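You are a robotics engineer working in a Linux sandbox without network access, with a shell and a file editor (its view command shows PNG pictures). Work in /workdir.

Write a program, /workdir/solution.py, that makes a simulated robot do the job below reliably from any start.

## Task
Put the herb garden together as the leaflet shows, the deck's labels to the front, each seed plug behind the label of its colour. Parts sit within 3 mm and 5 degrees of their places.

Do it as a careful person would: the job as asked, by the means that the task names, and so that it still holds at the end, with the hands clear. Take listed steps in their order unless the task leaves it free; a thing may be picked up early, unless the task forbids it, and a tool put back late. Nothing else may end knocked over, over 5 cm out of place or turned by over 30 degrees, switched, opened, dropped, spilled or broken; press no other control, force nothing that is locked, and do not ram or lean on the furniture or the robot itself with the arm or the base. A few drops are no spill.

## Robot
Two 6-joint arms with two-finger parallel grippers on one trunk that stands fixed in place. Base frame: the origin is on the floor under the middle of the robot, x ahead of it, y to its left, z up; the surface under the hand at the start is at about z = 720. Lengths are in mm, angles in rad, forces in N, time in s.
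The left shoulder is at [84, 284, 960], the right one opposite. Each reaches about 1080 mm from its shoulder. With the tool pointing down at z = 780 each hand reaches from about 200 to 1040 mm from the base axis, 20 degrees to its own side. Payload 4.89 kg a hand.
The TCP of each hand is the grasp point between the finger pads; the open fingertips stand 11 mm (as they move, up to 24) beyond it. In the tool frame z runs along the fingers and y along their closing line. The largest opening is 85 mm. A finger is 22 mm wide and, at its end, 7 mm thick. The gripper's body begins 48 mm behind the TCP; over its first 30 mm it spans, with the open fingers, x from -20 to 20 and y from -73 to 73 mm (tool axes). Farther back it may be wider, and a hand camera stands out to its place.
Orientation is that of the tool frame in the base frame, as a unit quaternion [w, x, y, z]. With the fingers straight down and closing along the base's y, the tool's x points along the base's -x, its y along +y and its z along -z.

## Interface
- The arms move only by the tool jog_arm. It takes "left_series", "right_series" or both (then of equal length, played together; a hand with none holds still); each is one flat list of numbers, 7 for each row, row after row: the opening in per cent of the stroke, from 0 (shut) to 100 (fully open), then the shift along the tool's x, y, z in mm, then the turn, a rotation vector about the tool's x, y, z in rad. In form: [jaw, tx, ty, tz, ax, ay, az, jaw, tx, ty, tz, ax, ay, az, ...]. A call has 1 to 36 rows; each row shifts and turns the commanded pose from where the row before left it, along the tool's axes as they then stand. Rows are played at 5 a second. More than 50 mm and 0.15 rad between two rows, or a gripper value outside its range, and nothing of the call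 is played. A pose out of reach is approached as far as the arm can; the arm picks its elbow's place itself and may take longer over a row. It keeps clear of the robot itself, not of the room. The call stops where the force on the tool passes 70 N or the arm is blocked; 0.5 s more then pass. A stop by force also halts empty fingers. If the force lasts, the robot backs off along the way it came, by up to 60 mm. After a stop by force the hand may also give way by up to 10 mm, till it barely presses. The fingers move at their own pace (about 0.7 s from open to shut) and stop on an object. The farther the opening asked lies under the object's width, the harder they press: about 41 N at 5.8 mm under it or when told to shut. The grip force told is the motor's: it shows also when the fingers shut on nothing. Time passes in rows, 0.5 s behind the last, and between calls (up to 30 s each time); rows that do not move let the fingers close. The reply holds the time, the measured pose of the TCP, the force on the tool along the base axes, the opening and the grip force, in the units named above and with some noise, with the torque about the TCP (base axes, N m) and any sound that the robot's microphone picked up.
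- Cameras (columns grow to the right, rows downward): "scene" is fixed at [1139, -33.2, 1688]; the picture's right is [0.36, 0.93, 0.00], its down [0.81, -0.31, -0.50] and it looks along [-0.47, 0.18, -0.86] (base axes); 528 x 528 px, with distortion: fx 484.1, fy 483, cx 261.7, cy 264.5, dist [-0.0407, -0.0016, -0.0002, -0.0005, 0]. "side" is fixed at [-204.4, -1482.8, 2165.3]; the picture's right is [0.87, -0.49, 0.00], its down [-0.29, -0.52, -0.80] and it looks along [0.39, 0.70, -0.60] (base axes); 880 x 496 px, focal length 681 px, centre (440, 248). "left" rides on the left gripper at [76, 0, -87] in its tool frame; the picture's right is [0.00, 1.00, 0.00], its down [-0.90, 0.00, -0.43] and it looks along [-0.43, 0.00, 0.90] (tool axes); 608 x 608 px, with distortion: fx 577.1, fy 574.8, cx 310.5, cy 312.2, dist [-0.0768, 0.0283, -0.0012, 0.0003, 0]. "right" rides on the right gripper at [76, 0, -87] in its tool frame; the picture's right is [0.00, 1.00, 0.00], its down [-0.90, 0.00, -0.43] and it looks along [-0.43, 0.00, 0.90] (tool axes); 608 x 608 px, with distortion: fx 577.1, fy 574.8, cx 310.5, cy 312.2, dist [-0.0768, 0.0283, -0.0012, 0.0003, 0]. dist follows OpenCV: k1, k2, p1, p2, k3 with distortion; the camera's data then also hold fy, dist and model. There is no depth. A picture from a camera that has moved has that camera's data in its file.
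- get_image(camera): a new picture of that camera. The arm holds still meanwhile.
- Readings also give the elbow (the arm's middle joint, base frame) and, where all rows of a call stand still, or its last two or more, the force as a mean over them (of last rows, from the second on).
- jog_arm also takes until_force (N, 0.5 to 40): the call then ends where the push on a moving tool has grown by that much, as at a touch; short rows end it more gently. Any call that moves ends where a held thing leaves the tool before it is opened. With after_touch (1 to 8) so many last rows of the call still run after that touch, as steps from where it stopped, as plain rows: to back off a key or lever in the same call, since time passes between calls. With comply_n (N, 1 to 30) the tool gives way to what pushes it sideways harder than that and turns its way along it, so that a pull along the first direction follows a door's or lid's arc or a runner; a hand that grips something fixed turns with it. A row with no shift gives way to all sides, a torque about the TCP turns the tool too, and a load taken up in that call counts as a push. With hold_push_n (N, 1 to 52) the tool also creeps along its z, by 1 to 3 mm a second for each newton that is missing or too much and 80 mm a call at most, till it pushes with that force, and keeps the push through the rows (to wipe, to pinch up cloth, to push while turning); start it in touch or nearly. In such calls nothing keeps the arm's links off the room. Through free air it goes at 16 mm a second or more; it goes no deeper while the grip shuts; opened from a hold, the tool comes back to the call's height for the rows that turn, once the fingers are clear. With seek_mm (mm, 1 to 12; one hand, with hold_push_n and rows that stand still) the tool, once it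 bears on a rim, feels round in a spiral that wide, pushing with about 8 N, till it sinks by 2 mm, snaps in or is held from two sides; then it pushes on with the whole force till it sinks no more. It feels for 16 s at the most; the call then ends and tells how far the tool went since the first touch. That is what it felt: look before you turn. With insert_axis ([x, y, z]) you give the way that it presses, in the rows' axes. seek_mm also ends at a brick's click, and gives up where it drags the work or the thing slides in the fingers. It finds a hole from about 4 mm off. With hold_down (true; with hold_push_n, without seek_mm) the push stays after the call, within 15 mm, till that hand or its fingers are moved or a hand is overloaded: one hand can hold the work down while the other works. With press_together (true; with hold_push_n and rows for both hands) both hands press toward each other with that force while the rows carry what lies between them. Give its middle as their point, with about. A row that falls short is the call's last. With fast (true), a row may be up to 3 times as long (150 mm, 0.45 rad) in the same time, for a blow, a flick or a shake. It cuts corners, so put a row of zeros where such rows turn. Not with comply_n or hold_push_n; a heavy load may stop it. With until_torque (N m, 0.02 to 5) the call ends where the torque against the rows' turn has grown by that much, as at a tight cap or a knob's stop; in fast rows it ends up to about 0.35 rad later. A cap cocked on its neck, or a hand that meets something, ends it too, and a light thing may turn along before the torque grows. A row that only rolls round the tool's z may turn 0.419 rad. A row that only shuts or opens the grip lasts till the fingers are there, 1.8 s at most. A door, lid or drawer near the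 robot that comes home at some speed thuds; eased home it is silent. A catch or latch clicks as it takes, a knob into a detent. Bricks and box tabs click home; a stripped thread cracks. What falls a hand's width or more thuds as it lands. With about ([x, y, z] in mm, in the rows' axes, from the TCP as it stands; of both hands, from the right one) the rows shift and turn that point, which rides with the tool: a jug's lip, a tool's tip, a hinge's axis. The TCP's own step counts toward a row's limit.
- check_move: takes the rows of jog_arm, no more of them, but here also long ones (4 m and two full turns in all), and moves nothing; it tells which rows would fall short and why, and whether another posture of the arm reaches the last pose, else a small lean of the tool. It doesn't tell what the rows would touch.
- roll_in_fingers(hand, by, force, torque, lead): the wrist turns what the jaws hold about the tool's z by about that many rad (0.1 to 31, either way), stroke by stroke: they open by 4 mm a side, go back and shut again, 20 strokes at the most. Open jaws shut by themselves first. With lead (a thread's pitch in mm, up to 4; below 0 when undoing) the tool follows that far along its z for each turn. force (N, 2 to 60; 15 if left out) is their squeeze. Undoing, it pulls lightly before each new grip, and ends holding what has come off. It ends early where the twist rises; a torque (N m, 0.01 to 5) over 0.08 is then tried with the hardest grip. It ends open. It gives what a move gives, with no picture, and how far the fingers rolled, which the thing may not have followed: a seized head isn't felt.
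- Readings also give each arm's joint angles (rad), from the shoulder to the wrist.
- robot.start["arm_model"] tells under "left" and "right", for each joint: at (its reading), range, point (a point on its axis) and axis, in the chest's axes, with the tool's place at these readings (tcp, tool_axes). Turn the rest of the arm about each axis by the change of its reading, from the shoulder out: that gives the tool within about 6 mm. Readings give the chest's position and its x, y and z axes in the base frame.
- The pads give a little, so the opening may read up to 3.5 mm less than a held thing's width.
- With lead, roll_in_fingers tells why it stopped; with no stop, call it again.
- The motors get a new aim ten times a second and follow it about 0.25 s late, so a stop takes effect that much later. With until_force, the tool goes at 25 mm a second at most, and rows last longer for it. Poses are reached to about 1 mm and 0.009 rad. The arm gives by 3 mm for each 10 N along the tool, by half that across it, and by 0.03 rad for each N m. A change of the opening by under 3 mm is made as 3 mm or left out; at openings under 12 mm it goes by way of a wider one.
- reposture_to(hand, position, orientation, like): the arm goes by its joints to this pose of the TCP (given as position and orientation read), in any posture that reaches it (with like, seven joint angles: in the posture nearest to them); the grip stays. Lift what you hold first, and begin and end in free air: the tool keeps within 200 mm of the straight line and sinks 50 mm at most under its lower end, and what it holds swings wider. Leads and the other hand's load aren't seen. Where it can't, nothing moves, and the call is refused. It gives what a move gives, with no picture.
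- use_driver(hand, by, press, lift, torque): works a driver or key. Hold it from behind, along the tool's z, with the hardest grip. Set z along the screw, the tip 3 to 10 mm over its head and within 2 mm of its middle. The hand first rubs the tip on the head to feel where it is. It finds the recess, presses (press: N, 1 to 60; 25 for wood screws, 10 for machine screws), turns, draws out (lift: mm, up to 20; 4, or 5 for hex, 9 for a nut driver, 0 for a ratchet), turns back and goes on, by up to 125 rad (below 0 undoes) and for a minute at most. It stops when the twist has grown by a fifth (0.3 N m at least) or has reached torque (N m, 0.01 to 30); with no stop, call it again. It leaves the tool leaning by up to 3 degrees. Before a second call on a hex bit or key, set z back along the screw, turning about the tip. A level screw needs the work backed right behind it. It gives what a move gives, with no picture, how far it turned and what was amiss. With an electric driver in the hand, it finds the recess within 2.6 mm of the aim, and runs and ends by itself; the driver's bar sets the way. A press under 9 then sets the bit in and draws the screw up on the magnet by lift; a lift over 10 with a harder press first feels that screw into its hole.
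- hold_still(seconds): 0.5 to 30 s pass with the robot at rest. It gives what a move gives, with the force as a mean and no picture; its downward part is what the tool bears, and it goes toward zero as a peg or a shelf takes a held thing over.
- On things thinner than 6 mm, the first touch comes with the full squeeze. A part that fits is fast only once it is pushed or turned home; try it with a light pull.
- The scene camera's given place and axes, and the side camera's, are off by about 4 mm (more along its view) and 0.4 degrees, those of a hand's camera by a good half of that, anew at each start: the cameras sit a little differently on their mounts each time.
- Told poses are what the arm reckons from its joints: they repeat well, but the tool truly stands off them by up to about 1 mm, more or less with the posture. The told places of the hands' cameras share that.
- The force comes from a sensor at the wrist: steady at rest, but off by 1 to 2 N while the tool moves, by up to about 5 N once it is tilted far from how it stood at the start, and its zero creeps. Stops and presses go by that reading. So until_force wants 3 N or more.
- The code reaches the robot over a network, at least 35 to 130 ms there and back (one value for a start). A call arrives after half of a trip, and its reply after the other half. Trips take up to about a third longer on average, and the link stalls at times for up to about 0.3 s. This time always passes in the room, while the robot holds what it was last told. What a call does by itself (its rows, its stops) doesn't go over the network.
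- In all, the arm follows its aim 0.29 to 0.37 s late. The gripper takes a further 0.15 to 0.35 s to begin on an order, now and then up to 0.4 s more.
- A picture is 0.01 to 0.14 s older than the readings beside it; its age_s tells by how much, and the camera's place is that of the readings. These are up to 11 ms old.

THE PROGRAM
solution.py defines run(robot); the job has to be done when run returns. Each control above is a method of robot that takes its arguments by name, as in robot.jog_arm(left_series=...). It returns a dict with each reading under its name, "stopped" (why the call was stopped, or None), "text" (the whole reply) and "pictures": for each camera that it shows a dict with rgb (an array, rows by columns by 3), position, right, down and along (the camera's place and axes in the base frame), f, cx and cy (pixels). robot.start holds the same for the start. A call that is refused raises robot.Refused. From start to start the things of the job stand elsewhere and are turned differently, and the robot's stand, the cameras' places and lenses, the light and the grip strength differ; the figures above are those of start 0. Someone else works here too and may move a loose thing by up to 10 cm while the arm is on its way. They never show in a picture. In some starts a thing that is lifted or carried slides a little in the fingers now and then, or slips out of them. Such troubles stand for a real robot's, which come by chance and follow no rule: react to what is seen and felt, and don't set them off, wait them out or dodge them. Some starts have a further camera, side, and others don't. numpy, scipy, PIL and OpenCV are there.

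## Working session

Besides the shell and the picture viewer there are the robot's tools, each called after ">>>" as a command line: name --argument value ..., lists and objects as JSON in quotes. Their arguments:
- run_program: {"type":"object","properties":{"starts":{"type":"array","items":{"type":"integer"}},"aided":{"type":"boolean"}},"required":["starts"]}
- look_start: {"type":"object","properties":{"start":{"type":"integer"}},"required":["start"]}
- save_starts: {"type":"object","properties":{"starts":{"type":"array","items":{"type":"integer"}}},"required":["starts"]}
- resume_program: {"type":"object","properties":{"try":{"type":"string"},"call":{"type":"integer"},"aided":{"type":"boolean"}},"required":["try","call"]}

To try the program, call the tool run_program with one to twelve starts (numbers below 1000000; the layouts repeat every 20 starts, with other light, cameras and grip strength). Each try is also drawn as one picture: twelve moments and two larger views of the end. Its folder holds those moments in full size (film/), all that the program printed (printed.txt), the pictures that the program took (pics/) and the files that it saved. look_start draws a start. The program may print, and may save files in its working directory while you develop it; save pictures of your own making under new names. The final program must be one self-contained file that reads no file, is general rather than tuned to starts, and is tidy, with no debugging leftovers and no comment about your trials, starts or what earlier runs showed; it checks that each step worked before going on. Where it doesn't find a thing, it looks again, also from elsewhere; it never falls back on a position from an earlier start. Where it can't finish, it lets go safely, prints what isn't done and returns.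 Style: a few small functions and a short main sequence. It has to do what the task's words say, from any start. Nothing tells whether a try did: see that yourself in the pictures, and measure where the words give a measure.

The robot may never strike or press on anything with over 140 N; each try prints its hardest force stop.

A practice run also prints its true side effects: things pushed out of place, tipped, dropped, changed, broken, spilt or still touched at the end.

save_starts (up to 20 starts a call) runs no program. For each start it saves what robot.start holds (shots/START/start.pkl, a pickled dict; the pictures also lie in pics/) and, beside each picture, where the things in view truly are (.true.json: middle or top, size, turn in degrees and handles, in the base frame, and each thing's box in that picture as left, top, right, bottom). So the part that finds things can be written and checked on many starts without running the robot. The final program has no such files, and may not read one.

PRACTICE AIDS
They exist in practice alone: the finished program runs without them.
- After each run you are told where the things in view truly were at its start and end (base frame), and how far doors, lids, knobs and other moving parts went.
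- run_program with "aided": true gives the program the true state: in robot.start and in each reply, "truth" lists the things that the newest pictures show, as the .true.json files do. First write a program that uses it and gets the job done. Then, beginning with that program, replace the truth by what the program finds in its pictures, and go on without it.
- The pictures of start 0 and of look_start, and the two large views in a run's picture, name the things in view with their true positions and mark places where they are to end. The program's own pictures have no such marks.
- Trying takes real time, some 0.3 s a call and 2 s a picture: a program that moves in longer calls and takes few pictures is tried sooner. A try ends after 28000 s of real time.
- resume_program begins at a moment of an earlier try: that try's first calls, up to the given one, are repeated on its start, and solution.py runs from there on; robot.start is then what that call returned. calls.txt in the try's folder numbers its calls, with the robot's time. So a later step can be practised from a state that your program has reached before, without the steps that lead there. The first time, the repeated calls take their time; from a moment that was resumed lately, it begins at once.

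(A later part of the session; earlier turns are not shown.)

```bash
cd /workdir; ls; wc -l src/*.py; cat src/f_work.py
```

```text
build.py
cal.pkl
cam0.py
det.pkl
dev.py
devhooks.py
ed.py
final_1.py
lg.py
lib0.py
mont.py
o1.txt
o2.txt
pics
runs
shots
show.py
sl.py
sm.py
solution.py
src
src_v1
src_v2
src_v3
st.py
stand.pkl
start0
t1.py
t10.py
t11.py
t12.py
t13.py
t14.py
t15.py
t16.py
t17.py
t18.py
t19.py
t2.py
t20.py
t21.py
t22.py
t23.py
t24.py
t25.py
t26.py
t27.py
t28.py
t29.py
t3.py
t30.py
t31.py
t32.py
t33.py
t34.py
t35.py
t36.py
t4.py
t5.py
t6.py
t7.py
t8.py
t9.py
v
x1.py
x2.py
x3.py
x4.py
x5.py
x6.py
x7.py
x8.py
xlib.py
   80 src/a_geometry.py
  112 src/b_parts.py
  247 src/c_vision.py
  134 src/d_hand.py
  184 src/e_bench.py
  445 src/f_work.py
 1202 total


# ---------------------------------------------------------------- planning a grasp

Plan = namedtuple("Plan", "cost pose opening")


def best_plan(bench, hand, plans, points, limit=99):
    """The cheapest plan under a limit, counting in how little room it leaves hand and arm on the way down."""
    best = Plan(limit, None, 0)
    for cost, pose, opening in sorted(plans, key=lambda plan: plan.cost):
        if cost > best.cost:
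            break
        room = min(hand.slack(raised(pose, up), bench.wall) for up in (0, 90))
        for up in (0, 45, 90):
            room = min(room, hand.room(raised(pose, up), finger_boxes(opening), points)) if room > 1 else 0
        cost += max(12 - room, 0) ** 2 / 8
        if room > 1 and cost < best.cost:
            best = Plan(cost, pose, opening)
    return best


def grasp_at(point, width, yaw, pitch, roll=0):
    """The tool pose that has the fingertips, so far apart, on both sides of a point."""
    return shift(*point) @ pointing(yaw, pitch, roll) @ shift(-pitch / 7, 0, -tip(width))


def standing_grasps(bench, hand, kind, pose, seat):
    """Grasps from above. Those are cheapest in which the hand also reaches the seat."""
    yaws = wrap(yaw_of(pose) + np.array([0, 180])) if kind.period else np.arange(-150, 151, 15)
    for pitch in (0, 15, -15, 30, -30):
        there = grasp_at(apply(bench.tank.pose @ seat, kind.grip), kind.width, -50 * hand.sign, pitch)
        cost = abs(pitch) / 4 + 7 * (hand.slack(raised(there, 90), bench.wall) < 15)
        for yaw in yaws:
            grasp = grasp_at(apply(pose, kind.grip), kind.width, yaw, pitch)
            yield Plan(cost + abs(yaw + 5 * hand.sign) / 60, grasp, kind.width + 14)


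def leans(kind, pose):
    """Ways to take a fallen part: such that a quarter turn of the hand raises its top, or, dearer, only to carry it."""
    middle, heading = kind.middle(pose), np.degrees(np.arctan2(pose[1, 2], pose[0, 2]))
    top = middle if kind.period else np.maximum(apply(pose, kind.grip), (-np.inf, -np.inf, TABLE + 0.8 * kind.size))
    headings = [heading] if lying(pose) else range(0, 360, 30)
    if kind.period and abs(pose[2, 0]) < 0.5:
        headings = yaw_of(pose), yaw_of(pose) + 180
    for yaw in headings:
        yield from ((0, top, yaw + 180, 40, 0), (0, top, yaw, -50, 0))
    if not kind.period:
        for side, pitch, roll in product(range(0, 360, 180 if kind.long else 30), (0, 25, -25), (0, 14, -14, 28, -28)):
            cost = 12 + 3 * bool(side % 180) + 3 * bool(side % 90) + abs(pitch) / 25 + roll ** 2 / 100
            yield from ((cost, point, heading + side, pitch, roll) for point in (middle, top)[:1 + kind.long])


def fallen_grasps(kind, pose):
    """Those grasps, as deep as the table lets the fingers go."""
    for cost, point, yaw, pitch, roll in leans(kind, pose):
        grasp = grasp_at(point, kind.width, yaw, pitch, roll)
        opening = 14 + 2 * abs(apply(inverse(grasp) @ pose, kind.points)[:, 1]).max()
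        fingers = apply(grasp, np.vstack(finger_boxes(opening) + finger_boxes(min(kind.width, opening - 14))))
        spare = (fingers[:, 2].min() - TABLE - 0.5) / -grasp[2, 2]
        if spare > 0:
            yield Plan(cost + abs(wrap(yaw)) / 60, grasp @ shift(z=min(spare, 0.3 * kind.width)), opening)


def plan_grasp(bench, hand, thing, seat, slide=(0, 0, 0)):
    kind, pose = thing.kind, shift(*slide) @ thing.pose
    plans = list(standing_grasps(bench, hand, kind, pose, seat) if upright(pose) else fallen_grasps(kind, pose))
    if kind is POST and lying(pose):
        plans += fallen_grasps(kind, pose @ END_FOR_END)
    return best_plan(bench, hand, plans, bench.obstacles(thing))


def choose(bench, kind, seat):
    """The hand and the thing of a kind that go best together."""
    def cost(pair):
        hand, thing = pair
        across = max(-hand.sign * (thing.pose[1, 3] + bench.tank.pose[1, 3]), 0)
        way = norm(place_of(hand.pose - thing.pose))
        return plan_grasp(bench, hand, thing, seat).cost + across / 200 + way / 500

    if not bench.loose(kind):
        raise Trouble(f"no {kind.name} is to be seen")
    return min(product(bench.hands, bench.loose(kind)), key=cost)


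# ---------------------------------------------------------------- picking

def see(view, thing, shape):
    """Measure a thing on the table in a close picture."""
    found = fit([view], shape, thing.pose, thing.kind.play(thing.pose), 16)
    log("see", thing.kind.name, place_of(found.pose - thing.pose), found.score, off_truth(thing.kind, found.pose))
    return found


def confirm(bench, view, thing):
    """Make sure that a thing is still in its place, unless another one hides it."""
    sight = np.linspace(place_of(view.pose), apply(thing.pose, thing.kind.grip), 20)[:-3, None]
    found = see(view, thing, thing.kind.marks if upright(thing.pose) else thing.kind.fallen)
    moved = found.score < 0.4 or norm(place_of(found.pose - thing.pose)) > 4
    if moved and norm(bench.obstacles(thing) - sight, axis=2).min() > 15:
        bench.forget(thing)


def examine(bench, hand, thing):
    """Look round a thing's place, from above and from two sides, for where and how it rests."""
    kind, spot = thing.kind, thing.kind.middle(thing.pose)
    stations = [camera_over(spot, 240 + kind.size + kind.height, yaw, pitch)
                for yaw, pitch in ((-50, 5), (0, -25), (50, 5), (50, -30), (-50, -30), (0, -40), (0, 25))]
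    stations = [pose for pose in stations if hand.slack(pose, bench.wall) > 0]
    hand.jaw = 85
    views = [bench.look_from(hand, pose) for pose in stations[:3]]
    for view in views:
        view.slop = 3
        view.hide([points for other in bench.things if other is not thing for points in other.pieces()], 3)
    area = spot[:2, None] + np.array([-1, 1]) * (110 + kind.size)
    poses = views and detect(views, kind, area, hints=[thing.pose], least=0.73)
    log("EXAMINE", kind.name, len(views), *(x for pose in poses for x in (place_of(pose - thing.pose), pose[:3, 2], off_truth(kind, pose))))
    if not poses:
        bench.forget(thing)
    thing.pose = poses[0]


def locate(bench, hand, thing, seat):
    """Measure a thing from over its grasp, and look more thoroughly if it does not stand there plainly."""
    kind, plan = thing.kind, plan_grasp(bench, hand, thing, seat)
    if upright(thing.pose) and plan.pose is not None:
        hand.jaw = plan.opening
        view = bench.look_from(hand, plan.pose @ shift(z=-90 - kind.size * bool(kind.period)))
        found = see(view, thing, kind.shape if kind is DOME else kind.marks)
        if found.score > 0.68:
            thing.pose = found.pose
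            return
    examine(bench, hand, thing)


def make_room(bench, hand, thing, seat):
    """Slide the deck or the lamp, with the fingertips on it, to where the hand can take it."""
    if not upright(thing.pose):
        examine(bench, hand, thing)
    kind, others = thing.kind, bench.obstacles(thing)
    for length, angle in product((20, 35, 50, 70), (180, 225, 135, 270, 90, 315, 45, 0)):
        slide = length * turn(z=angle)[:3, 0]
        free = all(gap(shift(*slide * share) @ thing.pose, [kind.points], others) > 8 for share in (0.5, 1))
        if free and plan_grasp(bench, hand, thing, seat, slide).cost < 3:
            break
    else:
        return
    top = (*kind.middle(thing.pose)[:2], apply(thing.pose, kind.points)[:, 2].max())
    spots = apply(thing.pose, [(0, -33, 5), (0, 21, 5)]) if kind is DECK else [top]
    plans = [Plan(abs(pitch) / 4 + abs(yaw) / 60, grasp_at(spot, 85, yaw, pitch), 85)
             for spot, pitch, yaw in product(spots, (0, 15, -15), wrap(yaw_of(thing.pose) + np.array([90, -90])))]
    touch = best_plan(bench, hand, plans, others).pose
    log("make room", kind.name, slide, touch)
    if touch is None:
        return
    hand.jaw = 85
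    confirm(bench, bench.look_from(hand, touch @ shift(z=-250)), thing)
    hand.go(raised(touch, 35))
    hand.sink(touch, [6])
    confirm(bench, hand.look(), thing)
    hand.move(raised(touch, -4), step=2, until_force=4)
    hand.move(still=3, hold_push_n=10)
    hand.move(shift(*slide) @ hand.pose, step=5, still=0, hold_push_n=10)
    hand.go(raised(hand.pose, 50))
    thing.pose = shift(*slide) @ thing.pose


def check_hold(hand):
    """See that the part is still in the fingers and how it sits there now. Gives the picture of what lies behind."""
    kind = hand.load.kind
    if not hand.holds():
        raise Trouble(f"the {kind.name} has slipped out of the hand")
    view = hand.look()
    spread = np.r_[0.3, 1, 5, np.array([0.3, 3, 0.3]) * kind.long]
    fits = [fit([view], kind.marks, raised(hand.load.pose, -drop), spread, 16, hand.pose @ shift(z=15))
            for drop in (0, 7, 14, 21)]
    seen = max(fits, key=lambda found: found.score + 0.15 * (found is fits[0]))
    log("hold", inverse(hand.pose) @ seen.pose @ inverse(hand.hold), seen.score, hand.width, off_truth(kind, seen.pose))
    if seen.score > 0.7:
        hand.load.pose, hand.hold = seen.pose, inverse(hand.pose) @ seen.pose
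    view.hide(hand.load.pieces(), 8)
    return view


def approach(bench, hand, plan):
    hand.jaw = plan.opening
    bench.travel(hand, raised(plan.pose, 40))
    hand.sink(plan.pose, (15, 0))


def take(hand, thing, grasp):
    """Close the fingers that have come down round a thing, and lift it."""
    if thing.kind is POST and apply(inverse(thing.pose), place_of(grasp))[2] < POST.height / 2:
        thing.pose = thing.pose @ END_FOR_END
    hand.set_jaw(max(thing.kind.width - 10, 0) if upright(thing.pose) else 0)
    hand.load, hand.source = thing, thing.pose
    hand.hold = inverse(shift(*place_of(hand.pose - grasp)) @ grasp) @ thing.pose
    if not hand.holds():
        raise Trouble(f"the fingers have missed the {thing.kind.name}")
    hand.go(raised(hand.pose, 60), step=20)
    check_hold(hand)


def pick(bench, kind, seat):
    """Take up a thing of a kind. Tells the hand that holds it."""
    hand, thing = choose(bench, kind, seat)
    if kind.period and plan_grasp(bench, hand, thing, seat).cost > 5:
        make_room(bench, hand, thing, seat)
    locate(bench, hand, thing, seat)
    plan = plan_grasp(bench, hand, thing, seat)
    if plan.pose is None:
        raise Trouble(f"there is no room to take the {kind.name}")
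    log("PICK", kind.name, hand.side, place_of(thing.pose), thing.pose[:3, 2], plan.cost, hand.angles(plan.pose))
    approach(bench, hand, plan)
    if upright(thing.pose):
        confirm(bench, hand.look(), thing)
    take(hand, thing, plan.pose)
    return hand


def set_down(bench, hand, pose):
    """Lower the part in the hand to a pose on the table, and let go once it bears."""
    goal = pose @ inverse(hand.hold)
    bench.travel(hand, raised(goal, 45))
    hand.sink(goal, [35])
    hand.move(raised(goal, -5), step=3, until_force=5)
    hand.load.pose = pose
    hand.release()


def set_aside(bench, hand):
    """Set the part down where there is room for either hand. A fallen one gets a quarter turn toward upright."""
    kind, points = hand.load.kind, bench.obstacles(hand.load)
    _, pitch, roll = hand.angles(hand.pose)
    if abs(pitch) > 35:
        pitch -= np.sign(pitch) * np.degrees(np.arccos(max(hand.load.pose[2, 2], 0)))
    xs, ys = np.arange(max(bench.near + 100, 340), bench.back - 60, 35), np.arange(bench.edge + 90, 470, 35)
    options = []
    for yaw in range(-135, 136, 45):
        rest = kind.on_table(pointing(yaw, pitch, roll * (abs(roll) > 5)) @ hand.hold)
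        for x, y in product(xs, ys):
            free = min(gap(shift(x, y) @ rest, [kind.points], points), 70)
            cost = (70 - free) ** 3 / 5000 + np.hypot(x - 520, y - 100 * hand.sign) / 100 + abs(yaw) / 60
            options += [(cost, shift(x, y) @ rest)] * int(free > 15)

    def easy(hand, plans):
        return best_plan(bench, hand, plans, points, limit=3).pose is not None

    for _, pose in sorted(options, key=lambda option: option[0]):
        tool = pose @ inverse(hand.hold)
        in_reach = hand.slack(raised(tool, 400 if kind.long else 200), bench.wall) > 0
        if in_reach and easy(hand, [Plan(0, tool, min(hand.width + 20, 85))]):
            if upright(pose) or any(easy(other, fallen_grasps(kind, pose)) for other in bench.hands):
                log("ASIDE", kind.name, place_of(pose), hand.angles(pose @ inverse(hand.hold)), pose[:3, 2], gap(pose, [kind.points], points))
                return set_down(bench, hand, pose)
    raise Trouble(f"there is no room to set the {kind.name} down")


# ---------------------------------------------------------------- fitting

def plan_seat(bench, hand, seat):
    """The best tool pose for the part in its seat, of all that the part's shape allows."""
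    kind = hand.load.kind
    poses = [bench.tank.pose @ seat @ turn(z=spin) @ inverse(hand.hold) for spin in range(0, 360, kind.period or 10)]
    plans = [Plan(abs(hand.angles(pose)[0] + 5 * hand.sign) / 30, pose, kind.width + 9) for pose in poses]
    under = [thing for thing in bench.fitted() if norm((thing.home - seat)[:2, 3]) < 1]
    return best_plan(bench, hand, plans, bench.obstacles(hand.load, *under)).pose


def measure_tank(bench, views, marks, seat):
    found = fit(views, marks, bench.tank.pose, (5, 5, 0, 0, 0, 1), 24, bench.tank.pose @ seat)
    log("aim", inverse(bench.tank.pose) @ found.pose, found.score, found.count, off_truth(TANK, found.pose))
    if found.score > 0.5:
        bench.set_tank(found.pose)
    return found.score > 0.5


def aim(bench, hand, seat):
    """Measure the tank anew, by the marks next to a seat and with the hand that brings the part."""
    kind = hand.load.kind
    marks = {DECK: HOLES, POST: HOLES, LAMP: POST_TOPS}.get(kind, FITTED_LABELS)
    stations = [(-125, -75, 100), (125, -75, 100)] if kind.period else [(30 * (kind is POST), 0, kind.depth + 35)]
    views = []
    for station in stations:
        bench.travel(hand, bench.tank.pose @ shift(*station) @ seat @ inverse(hand.hold), exact=False)
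        views.append(check_hold(hand))
    if not measure_tank(bench, views, marks, seat):
        raise Trouble("the tank is no longer where it was")


def lead_deck(bench, hand):
    """Dip a back corner of the deck into the tank, bring it to the end wall and the back wall, and level it."""
    def pose(aside, back, height, roll, pitch):
        corner = shift(144 + aside, 45.5 + back, height) @ turn(x=-roll, y=pitch)
        return bench.tank.pose @ corner @ shift(-144, -45.5) @ inverse(hand.hold)

    hand.go(pose(-3, -3, 100, 7, 2))
    for step in ((-3, -3, 84, 7, 2), (-3, -3, 75, 7, 2), (-3, -3, 66, 7, 2), (1.5, -3, 66, 7, 2),
                 (1.8, -3, 66.5, 7, 0), (1.5, 2.3, 66.5, 7, 0), (1.5, 2.8, 65, 0, 0)):
        check_hold(hand)
        hand.go(pose(*step), step=2, until_force=15)
        log("lead", step, inverse(pose(*step)) @ hand.pose)


def line_up(hand, pose):
    """Bring the part just over a pose. The last stages only shift it, so the play in the wrist stays as it is."""
    hand.go(raised(pose, 35) @ inverse(hand.hold))
    hand.sink(pose @ inverse(hand.hold), [15])
    if hand.load.kind.long:
        check_hold(hand)
        hand.sink(pose @ inverse(hand.hold), [11])
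    for height in (7, 5, 3):
        hand.go(shift(*place_of(raised(pose, height) - hand.load.pose)) @ hand.pose, until_force=8)
        log("line", inverse(pose) @ hand.load.pose)
        if norm((pose - hand.load.pose)[:2, 3]) < 0.5:
            break


def insert(bench, hand, pose):
    """Lower the part until it bears, feeling round where it catches on a rim. Tells whether it has gone in.

    A round part may have slid in the fingers unseen, so any height will do at which it is surely past the rim.
    """
    def proud():
        return (hand.pose - pose @ inverse(hand.hold))[2, 3]

    kind = hand.load.kind
    if kind is DECK:
        lead_deck(bench, hand)
    else:
        line_up(hand, raised(pose, kind.depth))
    low, high = (-4, 2.6) if kind.period else (-20, 0.6 * kind.depth)
    bears = hand.move(raised(hand.pose, low - 3 - proud()), step=2.5, until_force=5)
    log("insert", bool(bears), place_of(hand.pose - pose @ inverse(hand.hold)), hand.width)
    if proud() > high:
        check_hold(hand)
    if proud() > high and kind not in (DECK, POST):
        hand.move(still=3, hold_push_n=8, seek_mm=3, insert_axis=(-hand.pose[2, :3]).tolist())
        log("SEEK", place_of(hand.pose - pose @ inverse(hand.hold)))
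    return bears and low < proud() < high


def feel_top(hand, thing):
    """By how much a round part stands proud of its seat, felt with the fingertips on its top."""
    hand.jaw, (yaw, pitch, _) = thing.kind.width - 16, hand.angles(hand.pose)
    touch = grasp_at(apply(thing.pose, (0, 0, thing.kind.height + abs(pitch) / 8)), hand.jaw, yaw, pitch)
    hand.go(raised(touch, 20), step=20)
    hand.move(raised(touch, -8), step=3, until_force=4)
    proud = hand.pose[2, 3] - touch[2, 3]
    hand.go(raised(touch, 50))
    return proud


def sits(bench, hand, thing, seat):
    """Whether a part that has been let go is in its seat. Deck and lamp are looked at, the others are felt."""
    kind, thing.pose = thing.kind, bench.tank.pose @ seat
    if not kind.period:
        proud = feel_top(hand, thing)
        log("after", proud)
        thing.pose = raised(thing.pose, max(proud, 0))
        return -4 < proud < 3
    view = bench.look_from(hand, camera_over(place_of(thing.pose), 400))
    measure_tank(bench, [view], HOLES if kind is DECK else FITTED_LABELS, seat)
    found = fit([view], kind.marks, bench.tank.pose @ seat, (2, 2, 2, 1, 1, 0.5), 8)
    error = inverse(bench.tank.pose @ seat) @ found.pose
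    log("after", error, found.score, off_truth(kind, thing.pose))
    thing.pose = found.pose
    return found.score > 0.5 and norm(place_of(error)) < 3 and error[2, 2] > np.cos(np.radians(3))


def place(bench, hand, seat):
    """Fit the part in the hand and let go. If it does not sit, have another go, a post each time a little aside.

    A part that slips out right over its seat is checked like one that was let go there.
    """
    thing, kind = hand.load, hand.load.kind
    for aside in np.array([(0, 0), (0, 0), (0, 2), (0, -2), (1.7, 1), (-1.7, -1), (1.7, -1), (-1.7, 1)]):
        try:
            aim(bench, hand, seat)
            if not insert(bench, hand, bench.tank.pose @ shift(*aside * (kind is POST)) @ seat) and hand.holds():
                log("CAUGHT", kind.name)
                continue
        except Trouble:
            if hand.holds() or norm((thing.pose - bench.tank.pose @ seat)[:2, 3]) > 10:
                raise
        yaw, pitch, _ = hand.angles(hand.pose)
        hand.release()
        if sits(bench, hand, thing, seat):
            thing.home, thing.pose = seat, bench.tank.pose @ seat
            log(snap(kind.name))
            return
        log("AFTERBAD")
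        grasp = grasp_at(apply(thing.pose, kind.grip), kind.width, yaw, pitch)
        approach(bench, hand, Plan(0, grasp, kind.width + 10))
        take(hand, thing, grasp)
    raise Trouble(f"the {kind.name} has not found its seat")


def assemble(bench, kind, seat):
    """Bring one part from the table to its seat, by way of a free spot where it takes a new grip or the other hand."""
    for _ in range(5):
        hand = pick(bench, kind, seat)
        tool = plan_seat(bench, hand, seat) if upright(hand.source) else None
        if tool is not None:
            return place(bench, hand, inverse(bench.tank.pose) @ tool @ hand.hold)
        set_aside(bench, hand)
    raise Trouble(f"there is no room to fit the {kind.name}")


def let_go(bench):
    """Set down what a hand still holds, and forget the place of what it has lost."""
    for hand in bench.hands:
        hand.set_jaw(hand.jaw)
        with suppress(Trouble):
            if hand.holds() and hand.load.kind is POST:
                set_aside(bench, hand)
            if hand.holds():
                set_down(bench, hand, hand.source)
        if hand.holds():
            hand.move(raised(hand.pose, TABLE - hand.pose[2, 3]), step=4, until_force=5)
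        if hand.load or hand.pose[2, 3] < TABLE + 300:
            bench.things = [thing for thing in bench.things if thing is not hand.load]
            hand.release()


def run(robot):
    bench, todo, failures = Bench(robot), list(LEAFLET), 0
    log(resume(bench, todo))
    while todo and failures < 6:
        kinds = [kind for kind, _ in todo]
        try:
            if failures or not bench.ready or len(bench.loose(kinds[0])) < kinds.count(kinds[0]):
                bench.survey(kinds)
                log(snap("survey"))
            assemble(bench, *todo[0])
            todo, failures = todo[1:], 0
        except (Trouble, robot.Refused) as trouble:
            log("TROUBLE", trouble)
            print(f"Trouble: {trouble}")
            failures += 1
            let_go(bench)
    for hand in bench.hands:
        with suppress(Trouble):
            bench.travel(hand, hand.rest)
    print("Not fitted: " + ", ".join(kind.name for kind, _ in todo) if todo else "The herb garden is put together.")
```

```bash
cd /workdir; cat src/a_geometry.py src/b_parts.py src/d_hand.py
```

```text
"""Put the herb garden together: deck, pots, plugs, domes, posts, lamp.

The hand cameras find each part by fitting its outline to the edges in their pictures. One part after the other is
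picked, measured again in the fingers, lowered into its seat until it bears, and then checked by touch or by sight.
After any trouble the hands let go and the table is looked over again.

Lengths are in mm, angles in degrees, and a pose is a 4 x 4 matrix in the base frame.
"""
from collections import namedtuple
from contextlib import suppress
from copy import copy
from itertools import cycle, product

import cv2
import numpy as np
from scipy import fft
from scipy.spatial.transform import Rotation

TABLE = 720.0


# ---------------------------------------------------------------- geometry

def shift(x=0.0, y=0.0, z=0.0):
    pose = np.eye(4)
    pose[:3, 3] = x, y, z
    return pose


def turn(x=0.0, y=0.0, z=0.0):
    """The pose that turns by this rotation vector."""
    pose = np.eye(4)
    pose[:3, :3] = cv2.Rodrigues(np.radians([x, y, z]))[0]
    return pose


def nudge(step):
    """The pose of three shifts and three turns."""
    return shift(*step[:3]) @ turn(*step[3:])


def raised(pose, height):
    return shift(z=height) @ pose


def apply(pose, points):
    return np.asarray(points) @ pose[:3, :3].T + pose[:3, 3]


def place_of(pose):
    return pose[:3, 3].copy()


def yaw_of(pose):
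    return np.degrees(np.arctan2(pose[1, 0], pose[0, 0]))


def upright(pose):
    return pose[2, 2] > 0.9


def lying(pose):
    return abs(pose[2, 2]) < 0.5


def wrap(angle, period=360):
    return (angle + period / 2) % period - period / 2


def box(xs, ys, zs):
    return np.array(list(product(xs, ys, zs)), float)


def rings(*profile, x=0.0, y=0.0):
    """Points on circles, each given as (radius, height), round an upright axis."""
    angles = np.linspace(0, 2 * np.pi, 48, endpoint=False)
    return np.array([(x + r * np.cos(a), y + r * np.sin(a), z) for r, z in profile for a in angles])


inverse, norm = np.linalg.inv, np.linalg.norm


# ---------------------------------------------------------------- the parts

# Colours are (log red/green, log green/blue): WOOD is the table's, HUES count from it.
WOOD = (0.13, 0.15)
HUES = {"green": (-0.66, 0.27), "purple": (0.19, -0.82), "yellow": (0.03, 0.87),
        "orange": (0.45, 0.45), "blue": (-0.5, -0.72)}
# Other looks, as weights of those two numbers and of the brightness.
LOOKS = {"dark": (0, 0, -1.7), "grey": (-3, -3, 0), "warm": (3, 3, 0), "clear": (-16, 0, 0), "shiny": (-2, -2, 2.5)}

# A shape is a list of convex pieces, each with its look and the pieces that it lies behind.
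Piece = namedtuple("Piece", "look points behind", defaults=[()])

ROW = dict(zip(HUES, (-112, -56, 0, 56, 112)))
SOCKETS = (-162, 162)
TOPPLED, UPSIDE_DOWN = turn(y=90), turn(y=180)


class Kind:
    """A sort of part. Its origin is the middle of its underside.

    It looks the same again after a turn by period (0 if it is round), and from near by it is known by its marks.
    The fingertips take it at the point grip, where it is so wide, and it sinks into its seat by depth.
    If it falls, it may come to rest turned as one of the poses in falls, and then it has the shape fallen.
    """

    def __init__(self, name, shape, period=0, marks=None, grip=(0, 0, 0), width=0, depth=0, falls=(), fallen=None):
        self.name, self.period, self.grip, self.width, self.depth = name, period, grip, width, depth
        self.shape, self.marks, self.fallen = shape, marks or shape, fallen or shape
        self.points = np.vstack([piece.points for piece in shape])
        self.size = norm(self.points[:, :2], axis=1).max()
        self.height = self.points[:, 2].max()
        self.long = bool(max(self.size, self.height) > 100)
        self.rests = [self.on_table(tilt) for tilt in (turn(), *falls)]

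    def middle(self, pose):
        return apply(pose, (0, 0, self.height / 2))

    def on_table(self, pose):
        """The pose, turned like this one, in which it touches the table with its middle over x = y = 0."""
        return shift(*-self.middle(pose)[:2], TABLE - apply(pose, self.points)[:, 2].min()) @ pose

    def play(self, pose):
        """How it can shift and turn while it rests in this way."""
        return 30, 30, 0, 0, 0, 20 * bool(self.period or lying(pose))


HOLES = [Piece("dark", rings((8.2, 70), x=x)) for x in SOCKETS]
GAUGE = [Piece("dark", box((104, 113.5), (-50,), (18, 52)))]
LABELS = [Piece(hue, box((x - 22.7, x + 22.7), (-41.8, -26.4), (5.5,))) for hue, x in ROW.items()]
TANK = Kind("tank", [*HOLES, Piece("grey", np.vstack([rings((7, 0), (10, 4), (10, 68.5), (9, 70), x=x, y=y)
                                                      for x in (-170, 170) for y in (-40, 40)]))], period=180)
DECK = Kind("deck", [*LABELS, Piece("grey", box((-144, 144), (-45.5, 45.5), (0, 5)), [6]),
                     Piece("grey", box((-139, 139), (37, 43), (5, 26)), [5]),
                     *(Piece("warm", rings((16, 5), x=x, y=-2), [6]) for x in ROW.values())],
            period=360, marks=LABELS, grip=(0, 40, 12), width=6, depth=7)
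LAMP = Kind("lamp", [Piece("grey", rings((7.15, 20.4))), Piece("warm", box((-180, 180), (-25, 25), (17, 18.5))),
                     Piece(None, box((-180, 180), (-25, 25), (0, 17)))],
            period=180, grip=(0, 0, 3), width=50, depth=12.5, falls=(UPSIDE_DOWN, turn(x=90)),
            fallen=[Piece("grey", box((-180, 180), (-25, 25), (0, 13)), [2]),
                    Piece("warm", box((-180, 180), (-25, 25), (13, 20)), [0]),
                    Piece(None, box((-170, 170), (-16, 16), (13, 20)))])
STAND = Kind("stand", [Piece("warm", box((-60, 60), (-25, 25), (0, 32)))], period=180)
POT = Kind("pot", [Piece("dark", rings((17.5, 39.6), (17.5, 48.2), (17, 49.2)), [1, 2]),
                   Piece("dark", rings((20.2, 35.5), (20.2, 39.6)), [0, 2]),
                   Piece("dark", rings((12.3, 0), (16.5, 30), (16.5, 35.5)), [0, 1])],
           grip=(0, 0, 41), width=35, depth=34, falls=(turn(y=77.5), UPSIDE_DOWN))
CAPS = [Piece(hue, rings((12.4, 35.4), (12.4, 43.6))) for hue in HUES]
SOIL = Piece("dark", rings((10.3, 0), (12.4, 20), (12.4, 35)), [0])
PLUGS = {cap.look: Kind(cap.look + " plug", [cap, SOIL], marks=[cap],
                        grip=(0, 0, 34), width=25, depth=32, falls=(TOPPLED, UPSIDE_DOWN)) for cap in CAPS}
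SHELL = [Piece("clear", rings((20, 0), (20.3, 26), (18.7, 31), (16.4, 33)))]
DOME = Kind("dome", [Piece("clear", rings((19, 0), (19.9, 25), (18.9, 30), (17.3, 33)))], marks=SHELL,
            grip=(0, 0, 14), width=42, depth=12, falls=(TOPPLED, UPSIDE_DOWN), fallen=SHELL)
POST = Kind("post", [Piece("shiny", rings((8, 168.7), (6.8, 170))),
                     Piece("shiny", rings((6.8, 0), (8, 1.3), (8, 168.7)), [0])],
            grip=(0, 0, 140), width=16, depth=31.5,
            falls=[TOPPLED], fallen=[Piece("grey", rings((7.5, 0), (7.5, 170)))])
END_FOR_END = shift(z=POST.height) @ UPSIDE_DOWN

# The leaflet: each part with its seat on the tank, whose front faces along its -y.
LEAFLET = [(DECK, shift(z=63)),
           *((POT, shift(x, -2, 33)) for x in ROW.values()),
           *((PLUGS[hue], shift(x, -2, 51)) for hue, x in ROW.items()),
           *((DOME, shift(x, -2, 71.5)) for x in ROW.values()),
           *((POST, shift(x, 0, 38.5)) for x in SOCKETS),
           (LAMP, shift(z=196))]
FITTED_LABELS = [Piece(look, points + (0, 0, 63)) for look, points, _ in LABELS]
POST_TOPS = [Piece("shiny", POST.shape[0].points + (x, 0, 38.5)) for x in SOCKETS]


def tip(width):
    """How far the fingertips stand beyond the TCP at this opening."""
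    return np.sqrt(57.15 ** 2 - (width / 2 - 6) ** 2) - 32.7


def finger_boxes(width, margin=0.0):
    """Pad, finger and knuckle of both sides, in the tool frame."""
    half, end = width / 2, tip(width)
    return [box((-x - margin, x + margin), (side * (half + inner - margin), side * (half + outer + margin)),
                (end - low + margin, end - high))
            for side in (-1, 1)
            for x, inner, outer, low, high in ((11, 0, 7, 0, 38), (11, 5, 14.5, 6, 45), (15, 5, 34, 42, 60))]


# The middle of the wrist, and palm, body, camera and wrist, in the tool frame.
WRIST = (0, 0, -242)
HAND_BOXES = [box((-20, 20), (-68, 68), (-80, -40)), box((-55, 40), (-40, 40), (-190, -78)),
              box((40, 100), (-22, 22), (-135, -85)), box((-60, 60), (-60, 60), (-300, -150))]
# The wrist's first joint and the end of the forearm, in the frame of that joint.
ARM_BOXES = [box((-42, 42), (-180, 50), (-42, 42)), box((-150, 0), (-42, 42), (-42, 42))]


# ---------------------------------------------------------------- the hands

def pointing(yaw=0.0, pitch=0.0, roll=0.0):
    """The tool pointing down with its camera toward the robot, then swung left, ahead and about the upright."""
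    return turn(z=yaw) @ turn(y=-pitch) @ turn(x=roll) @ turn(y=180)


def camera_over(point, distance, yaw=0.0, pitch=0.0):
    """The tool pose that has this point in the middle of the picture."""
    return shift(*point) @ pointing(yaw, pitch) @ shift(0.43 * distance - 76, 0, 87 - 0.9 * distance)


def gap(pose, boxes, points):
    """The least distance from boxes, given in the frame of a pose, to points."""
    local = apply(inverse(pose), points[norm(points[:, :2] - pose[:2, 3], axis=1) < 320])
    return min(norm(np.maximum(np.maximum(corners.min(0) - local, local - corners.max(0)), 0), axis=1).min(initial=99)
               for corners in boxes)


class Trouble(Exception):
    """A step did not go as it should."""


class Hand:
    """One arm with its gripper and camera."""

    def __init__(self, robot, side):
        self.robot, self.side = robot, side
        self.sign = 1 if side == "left" else -1
        self.shoulder = np.array([60, 420 * self.sign, 960])
        self.rest = shift(300, 450 * self.sign, 1150) @ pointing()
        self.mount = np.eye(4)
        self.load, self.hold, self.source = None, None, None
        self.read(robot.start)
        self.jaw = self.width

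    def read(self, reply):
        w, x, y, z = reply[self.side + "_orientation"]
        self.pose = shift(*reply[self.side + "_position"])
        self.pose[:3, :3] = Rotation.from_quat([x, y, z, w]).as_matrix()
        self.width = reply[self.side + "_width"]
        if self.load:
            self.load.pose = self.pose @ self.hold

    def bearing(self, pose):
        """The direction of the upright plane in which the arm lies at a tool pose."""
        x, y, _ = apply(pose, WRIST) - self.shoulder
        return np.degrees(np.arctan2(y, x) + self.sign * np.arcsin(134 / max(np.hypot(x, y), 134)))

    def joint(self, pose):
        """The frame of the wrist's first joint at a tool pose: x along the arm's plane, y outward."""
        frame = turn(z=self.bearing(pose)) * (1, self.sign, 1, 1)
        outward = frame[:3, 1]
        ahead = np.cross(pose[:3, 2], self.sign * outward)
        return shift(*apply(pose, WRIST) - 100 * ahead / norm(ahead) + 134 * outward) @ frame

    def angles(self, pose):
        """Yaw, pitch and roll of a tool pose, the yaw counted so that the wrist never winds up."""
        yaw, pitch, roll = Rotation.from_matrix((pose @ turn(y=180))[:3, :3]).as_euler("ZYX", degrees=True)
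        return np.array([self.bearing(pose) + wrap(yaw - self.bearing(pose)), -pitch, roll])

    def slack(self, pose, wall):
        """By how many mm the arm stays within its reach, off the wall on the left, the trunk and the resting arm."""
        joint, wrist = self.joint(pose), apply(pose, WRIST)
        span = norm(place_of(joint) - self.shoulder)
        winding = abs(self.angles(pose)[0] - self.bearing(pose))
        apart = min(norm(wrist[:2] - self.rest[:2, 3] * (1, -1)) - 260, wrist[0] - 225)
        return min(805 - span, span - 190, wall + 45 - apply(joint, (0, 48, 0))[1], 2 * (170 - winding), apart)

    def room(self, pose, boxes, points):
        """How far these boxes on the tool, the hand and the wrist stay from points."""
        return min(gap(pose, boxes + HAND_BOXES, points), gap(self.joint(pose), ARM_BOXES, points))

    def way(self, route, step):
        """The poses that lead on from the first of a route, close enough together for one row each."""
        stops = [np.r_[place_of(pose), self.angles(pose)] for pose in route]
        for a, b in zip(stops, stops[1:]):
            count = int(max(norm(b[:3] - a[:3]) / step, abs(b[3:] - a[3:]).sum() / 8)) + 1
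            yield from (shift(*at[:3]) @ pointing(*at[3:]) for at in np.linspace(a, b, count + 1)[1:])

    def route(self, start, goal, wall):
        """The straight way or, if the arm has no room to turn the hand on it, one that turns it over the middle."""
        least = min(0, self.slack(start, wall), self.slack(goal, wall)) - 10
        if all(self.slack(pose, wall) > least for pose in self.way([start, goal], 40)):
            return [start, goal]
        return [start, *(shift(*(480, 150 * self.sign) - pose[:2, 3]) @ pose for pose in (start, goal)), goal]

    def move(self, *goals, step=45, still=2, **options):
        """Go through these poses from where the tool is. Tells why it stopped short, if it did."""
        poses = [self.pose, *self.way([self.pose, *goals], step)]
        poses += poses[-1:] * still
        steps = [inverse(a) @ b for a, b in zip(poses, poses[1:])]
        rows = np.array([[min(self.jaw / 0.85, 100), *place_of(s), *cv2.Rodrigues(s[:3, :3])[0].ravel()]
                         for s in steps]).round(5)
        for first in range(0, len(rows), 36):
            reply = self.robot.jog_arm(**{self.side + "_series": rows[first:first + 36].ravel().tolist()}, **options)
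            self.read(reply)
            if reply["stopped"]:
                return reply["stopped"]
        return None

    def go(self, *goals, **options):
        """The same where nothing should be in the way."""
        stopped = self.move(*goals, **options)
        if stopped or norm(place_of(self.pose - goals[-1])) > 8:
            raise Trouble(f"the {self.side} hand did not get to its goal ({stopped or 'it fell short'})")

    def sink(self, goal, heights):
        """Come down toward a pose in stages, each of which corrects the one before."""
        for height in heights:
            self.go(raised(goal, height), until_force=8)

    def holds(self):
        if self.load and upright(self.source):
            return abs(self.width - self.load.kind.width) < 3
        return bool(self.load) and self.width > self.jaw + 4

    def release(self):
        """Open the fingers a little and draw the hand up."""
        self.load = None
        self.set_jaw(min(self.width + 9, 85))
        self.move(raised(self.pose, 80), step=30)

    def set_jaw(self, width):
        self.jaw = width
        self.move(still=3)

    def look(self):
        view = View(self.robot.get_image(camera=self.side)["pictures"][self.side])
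        view.pose = view.told @ self.mount
        view.hide([apply(self.pose, points) for points in finger_boxes(self.width, 1.5)], 4)
        return view
```

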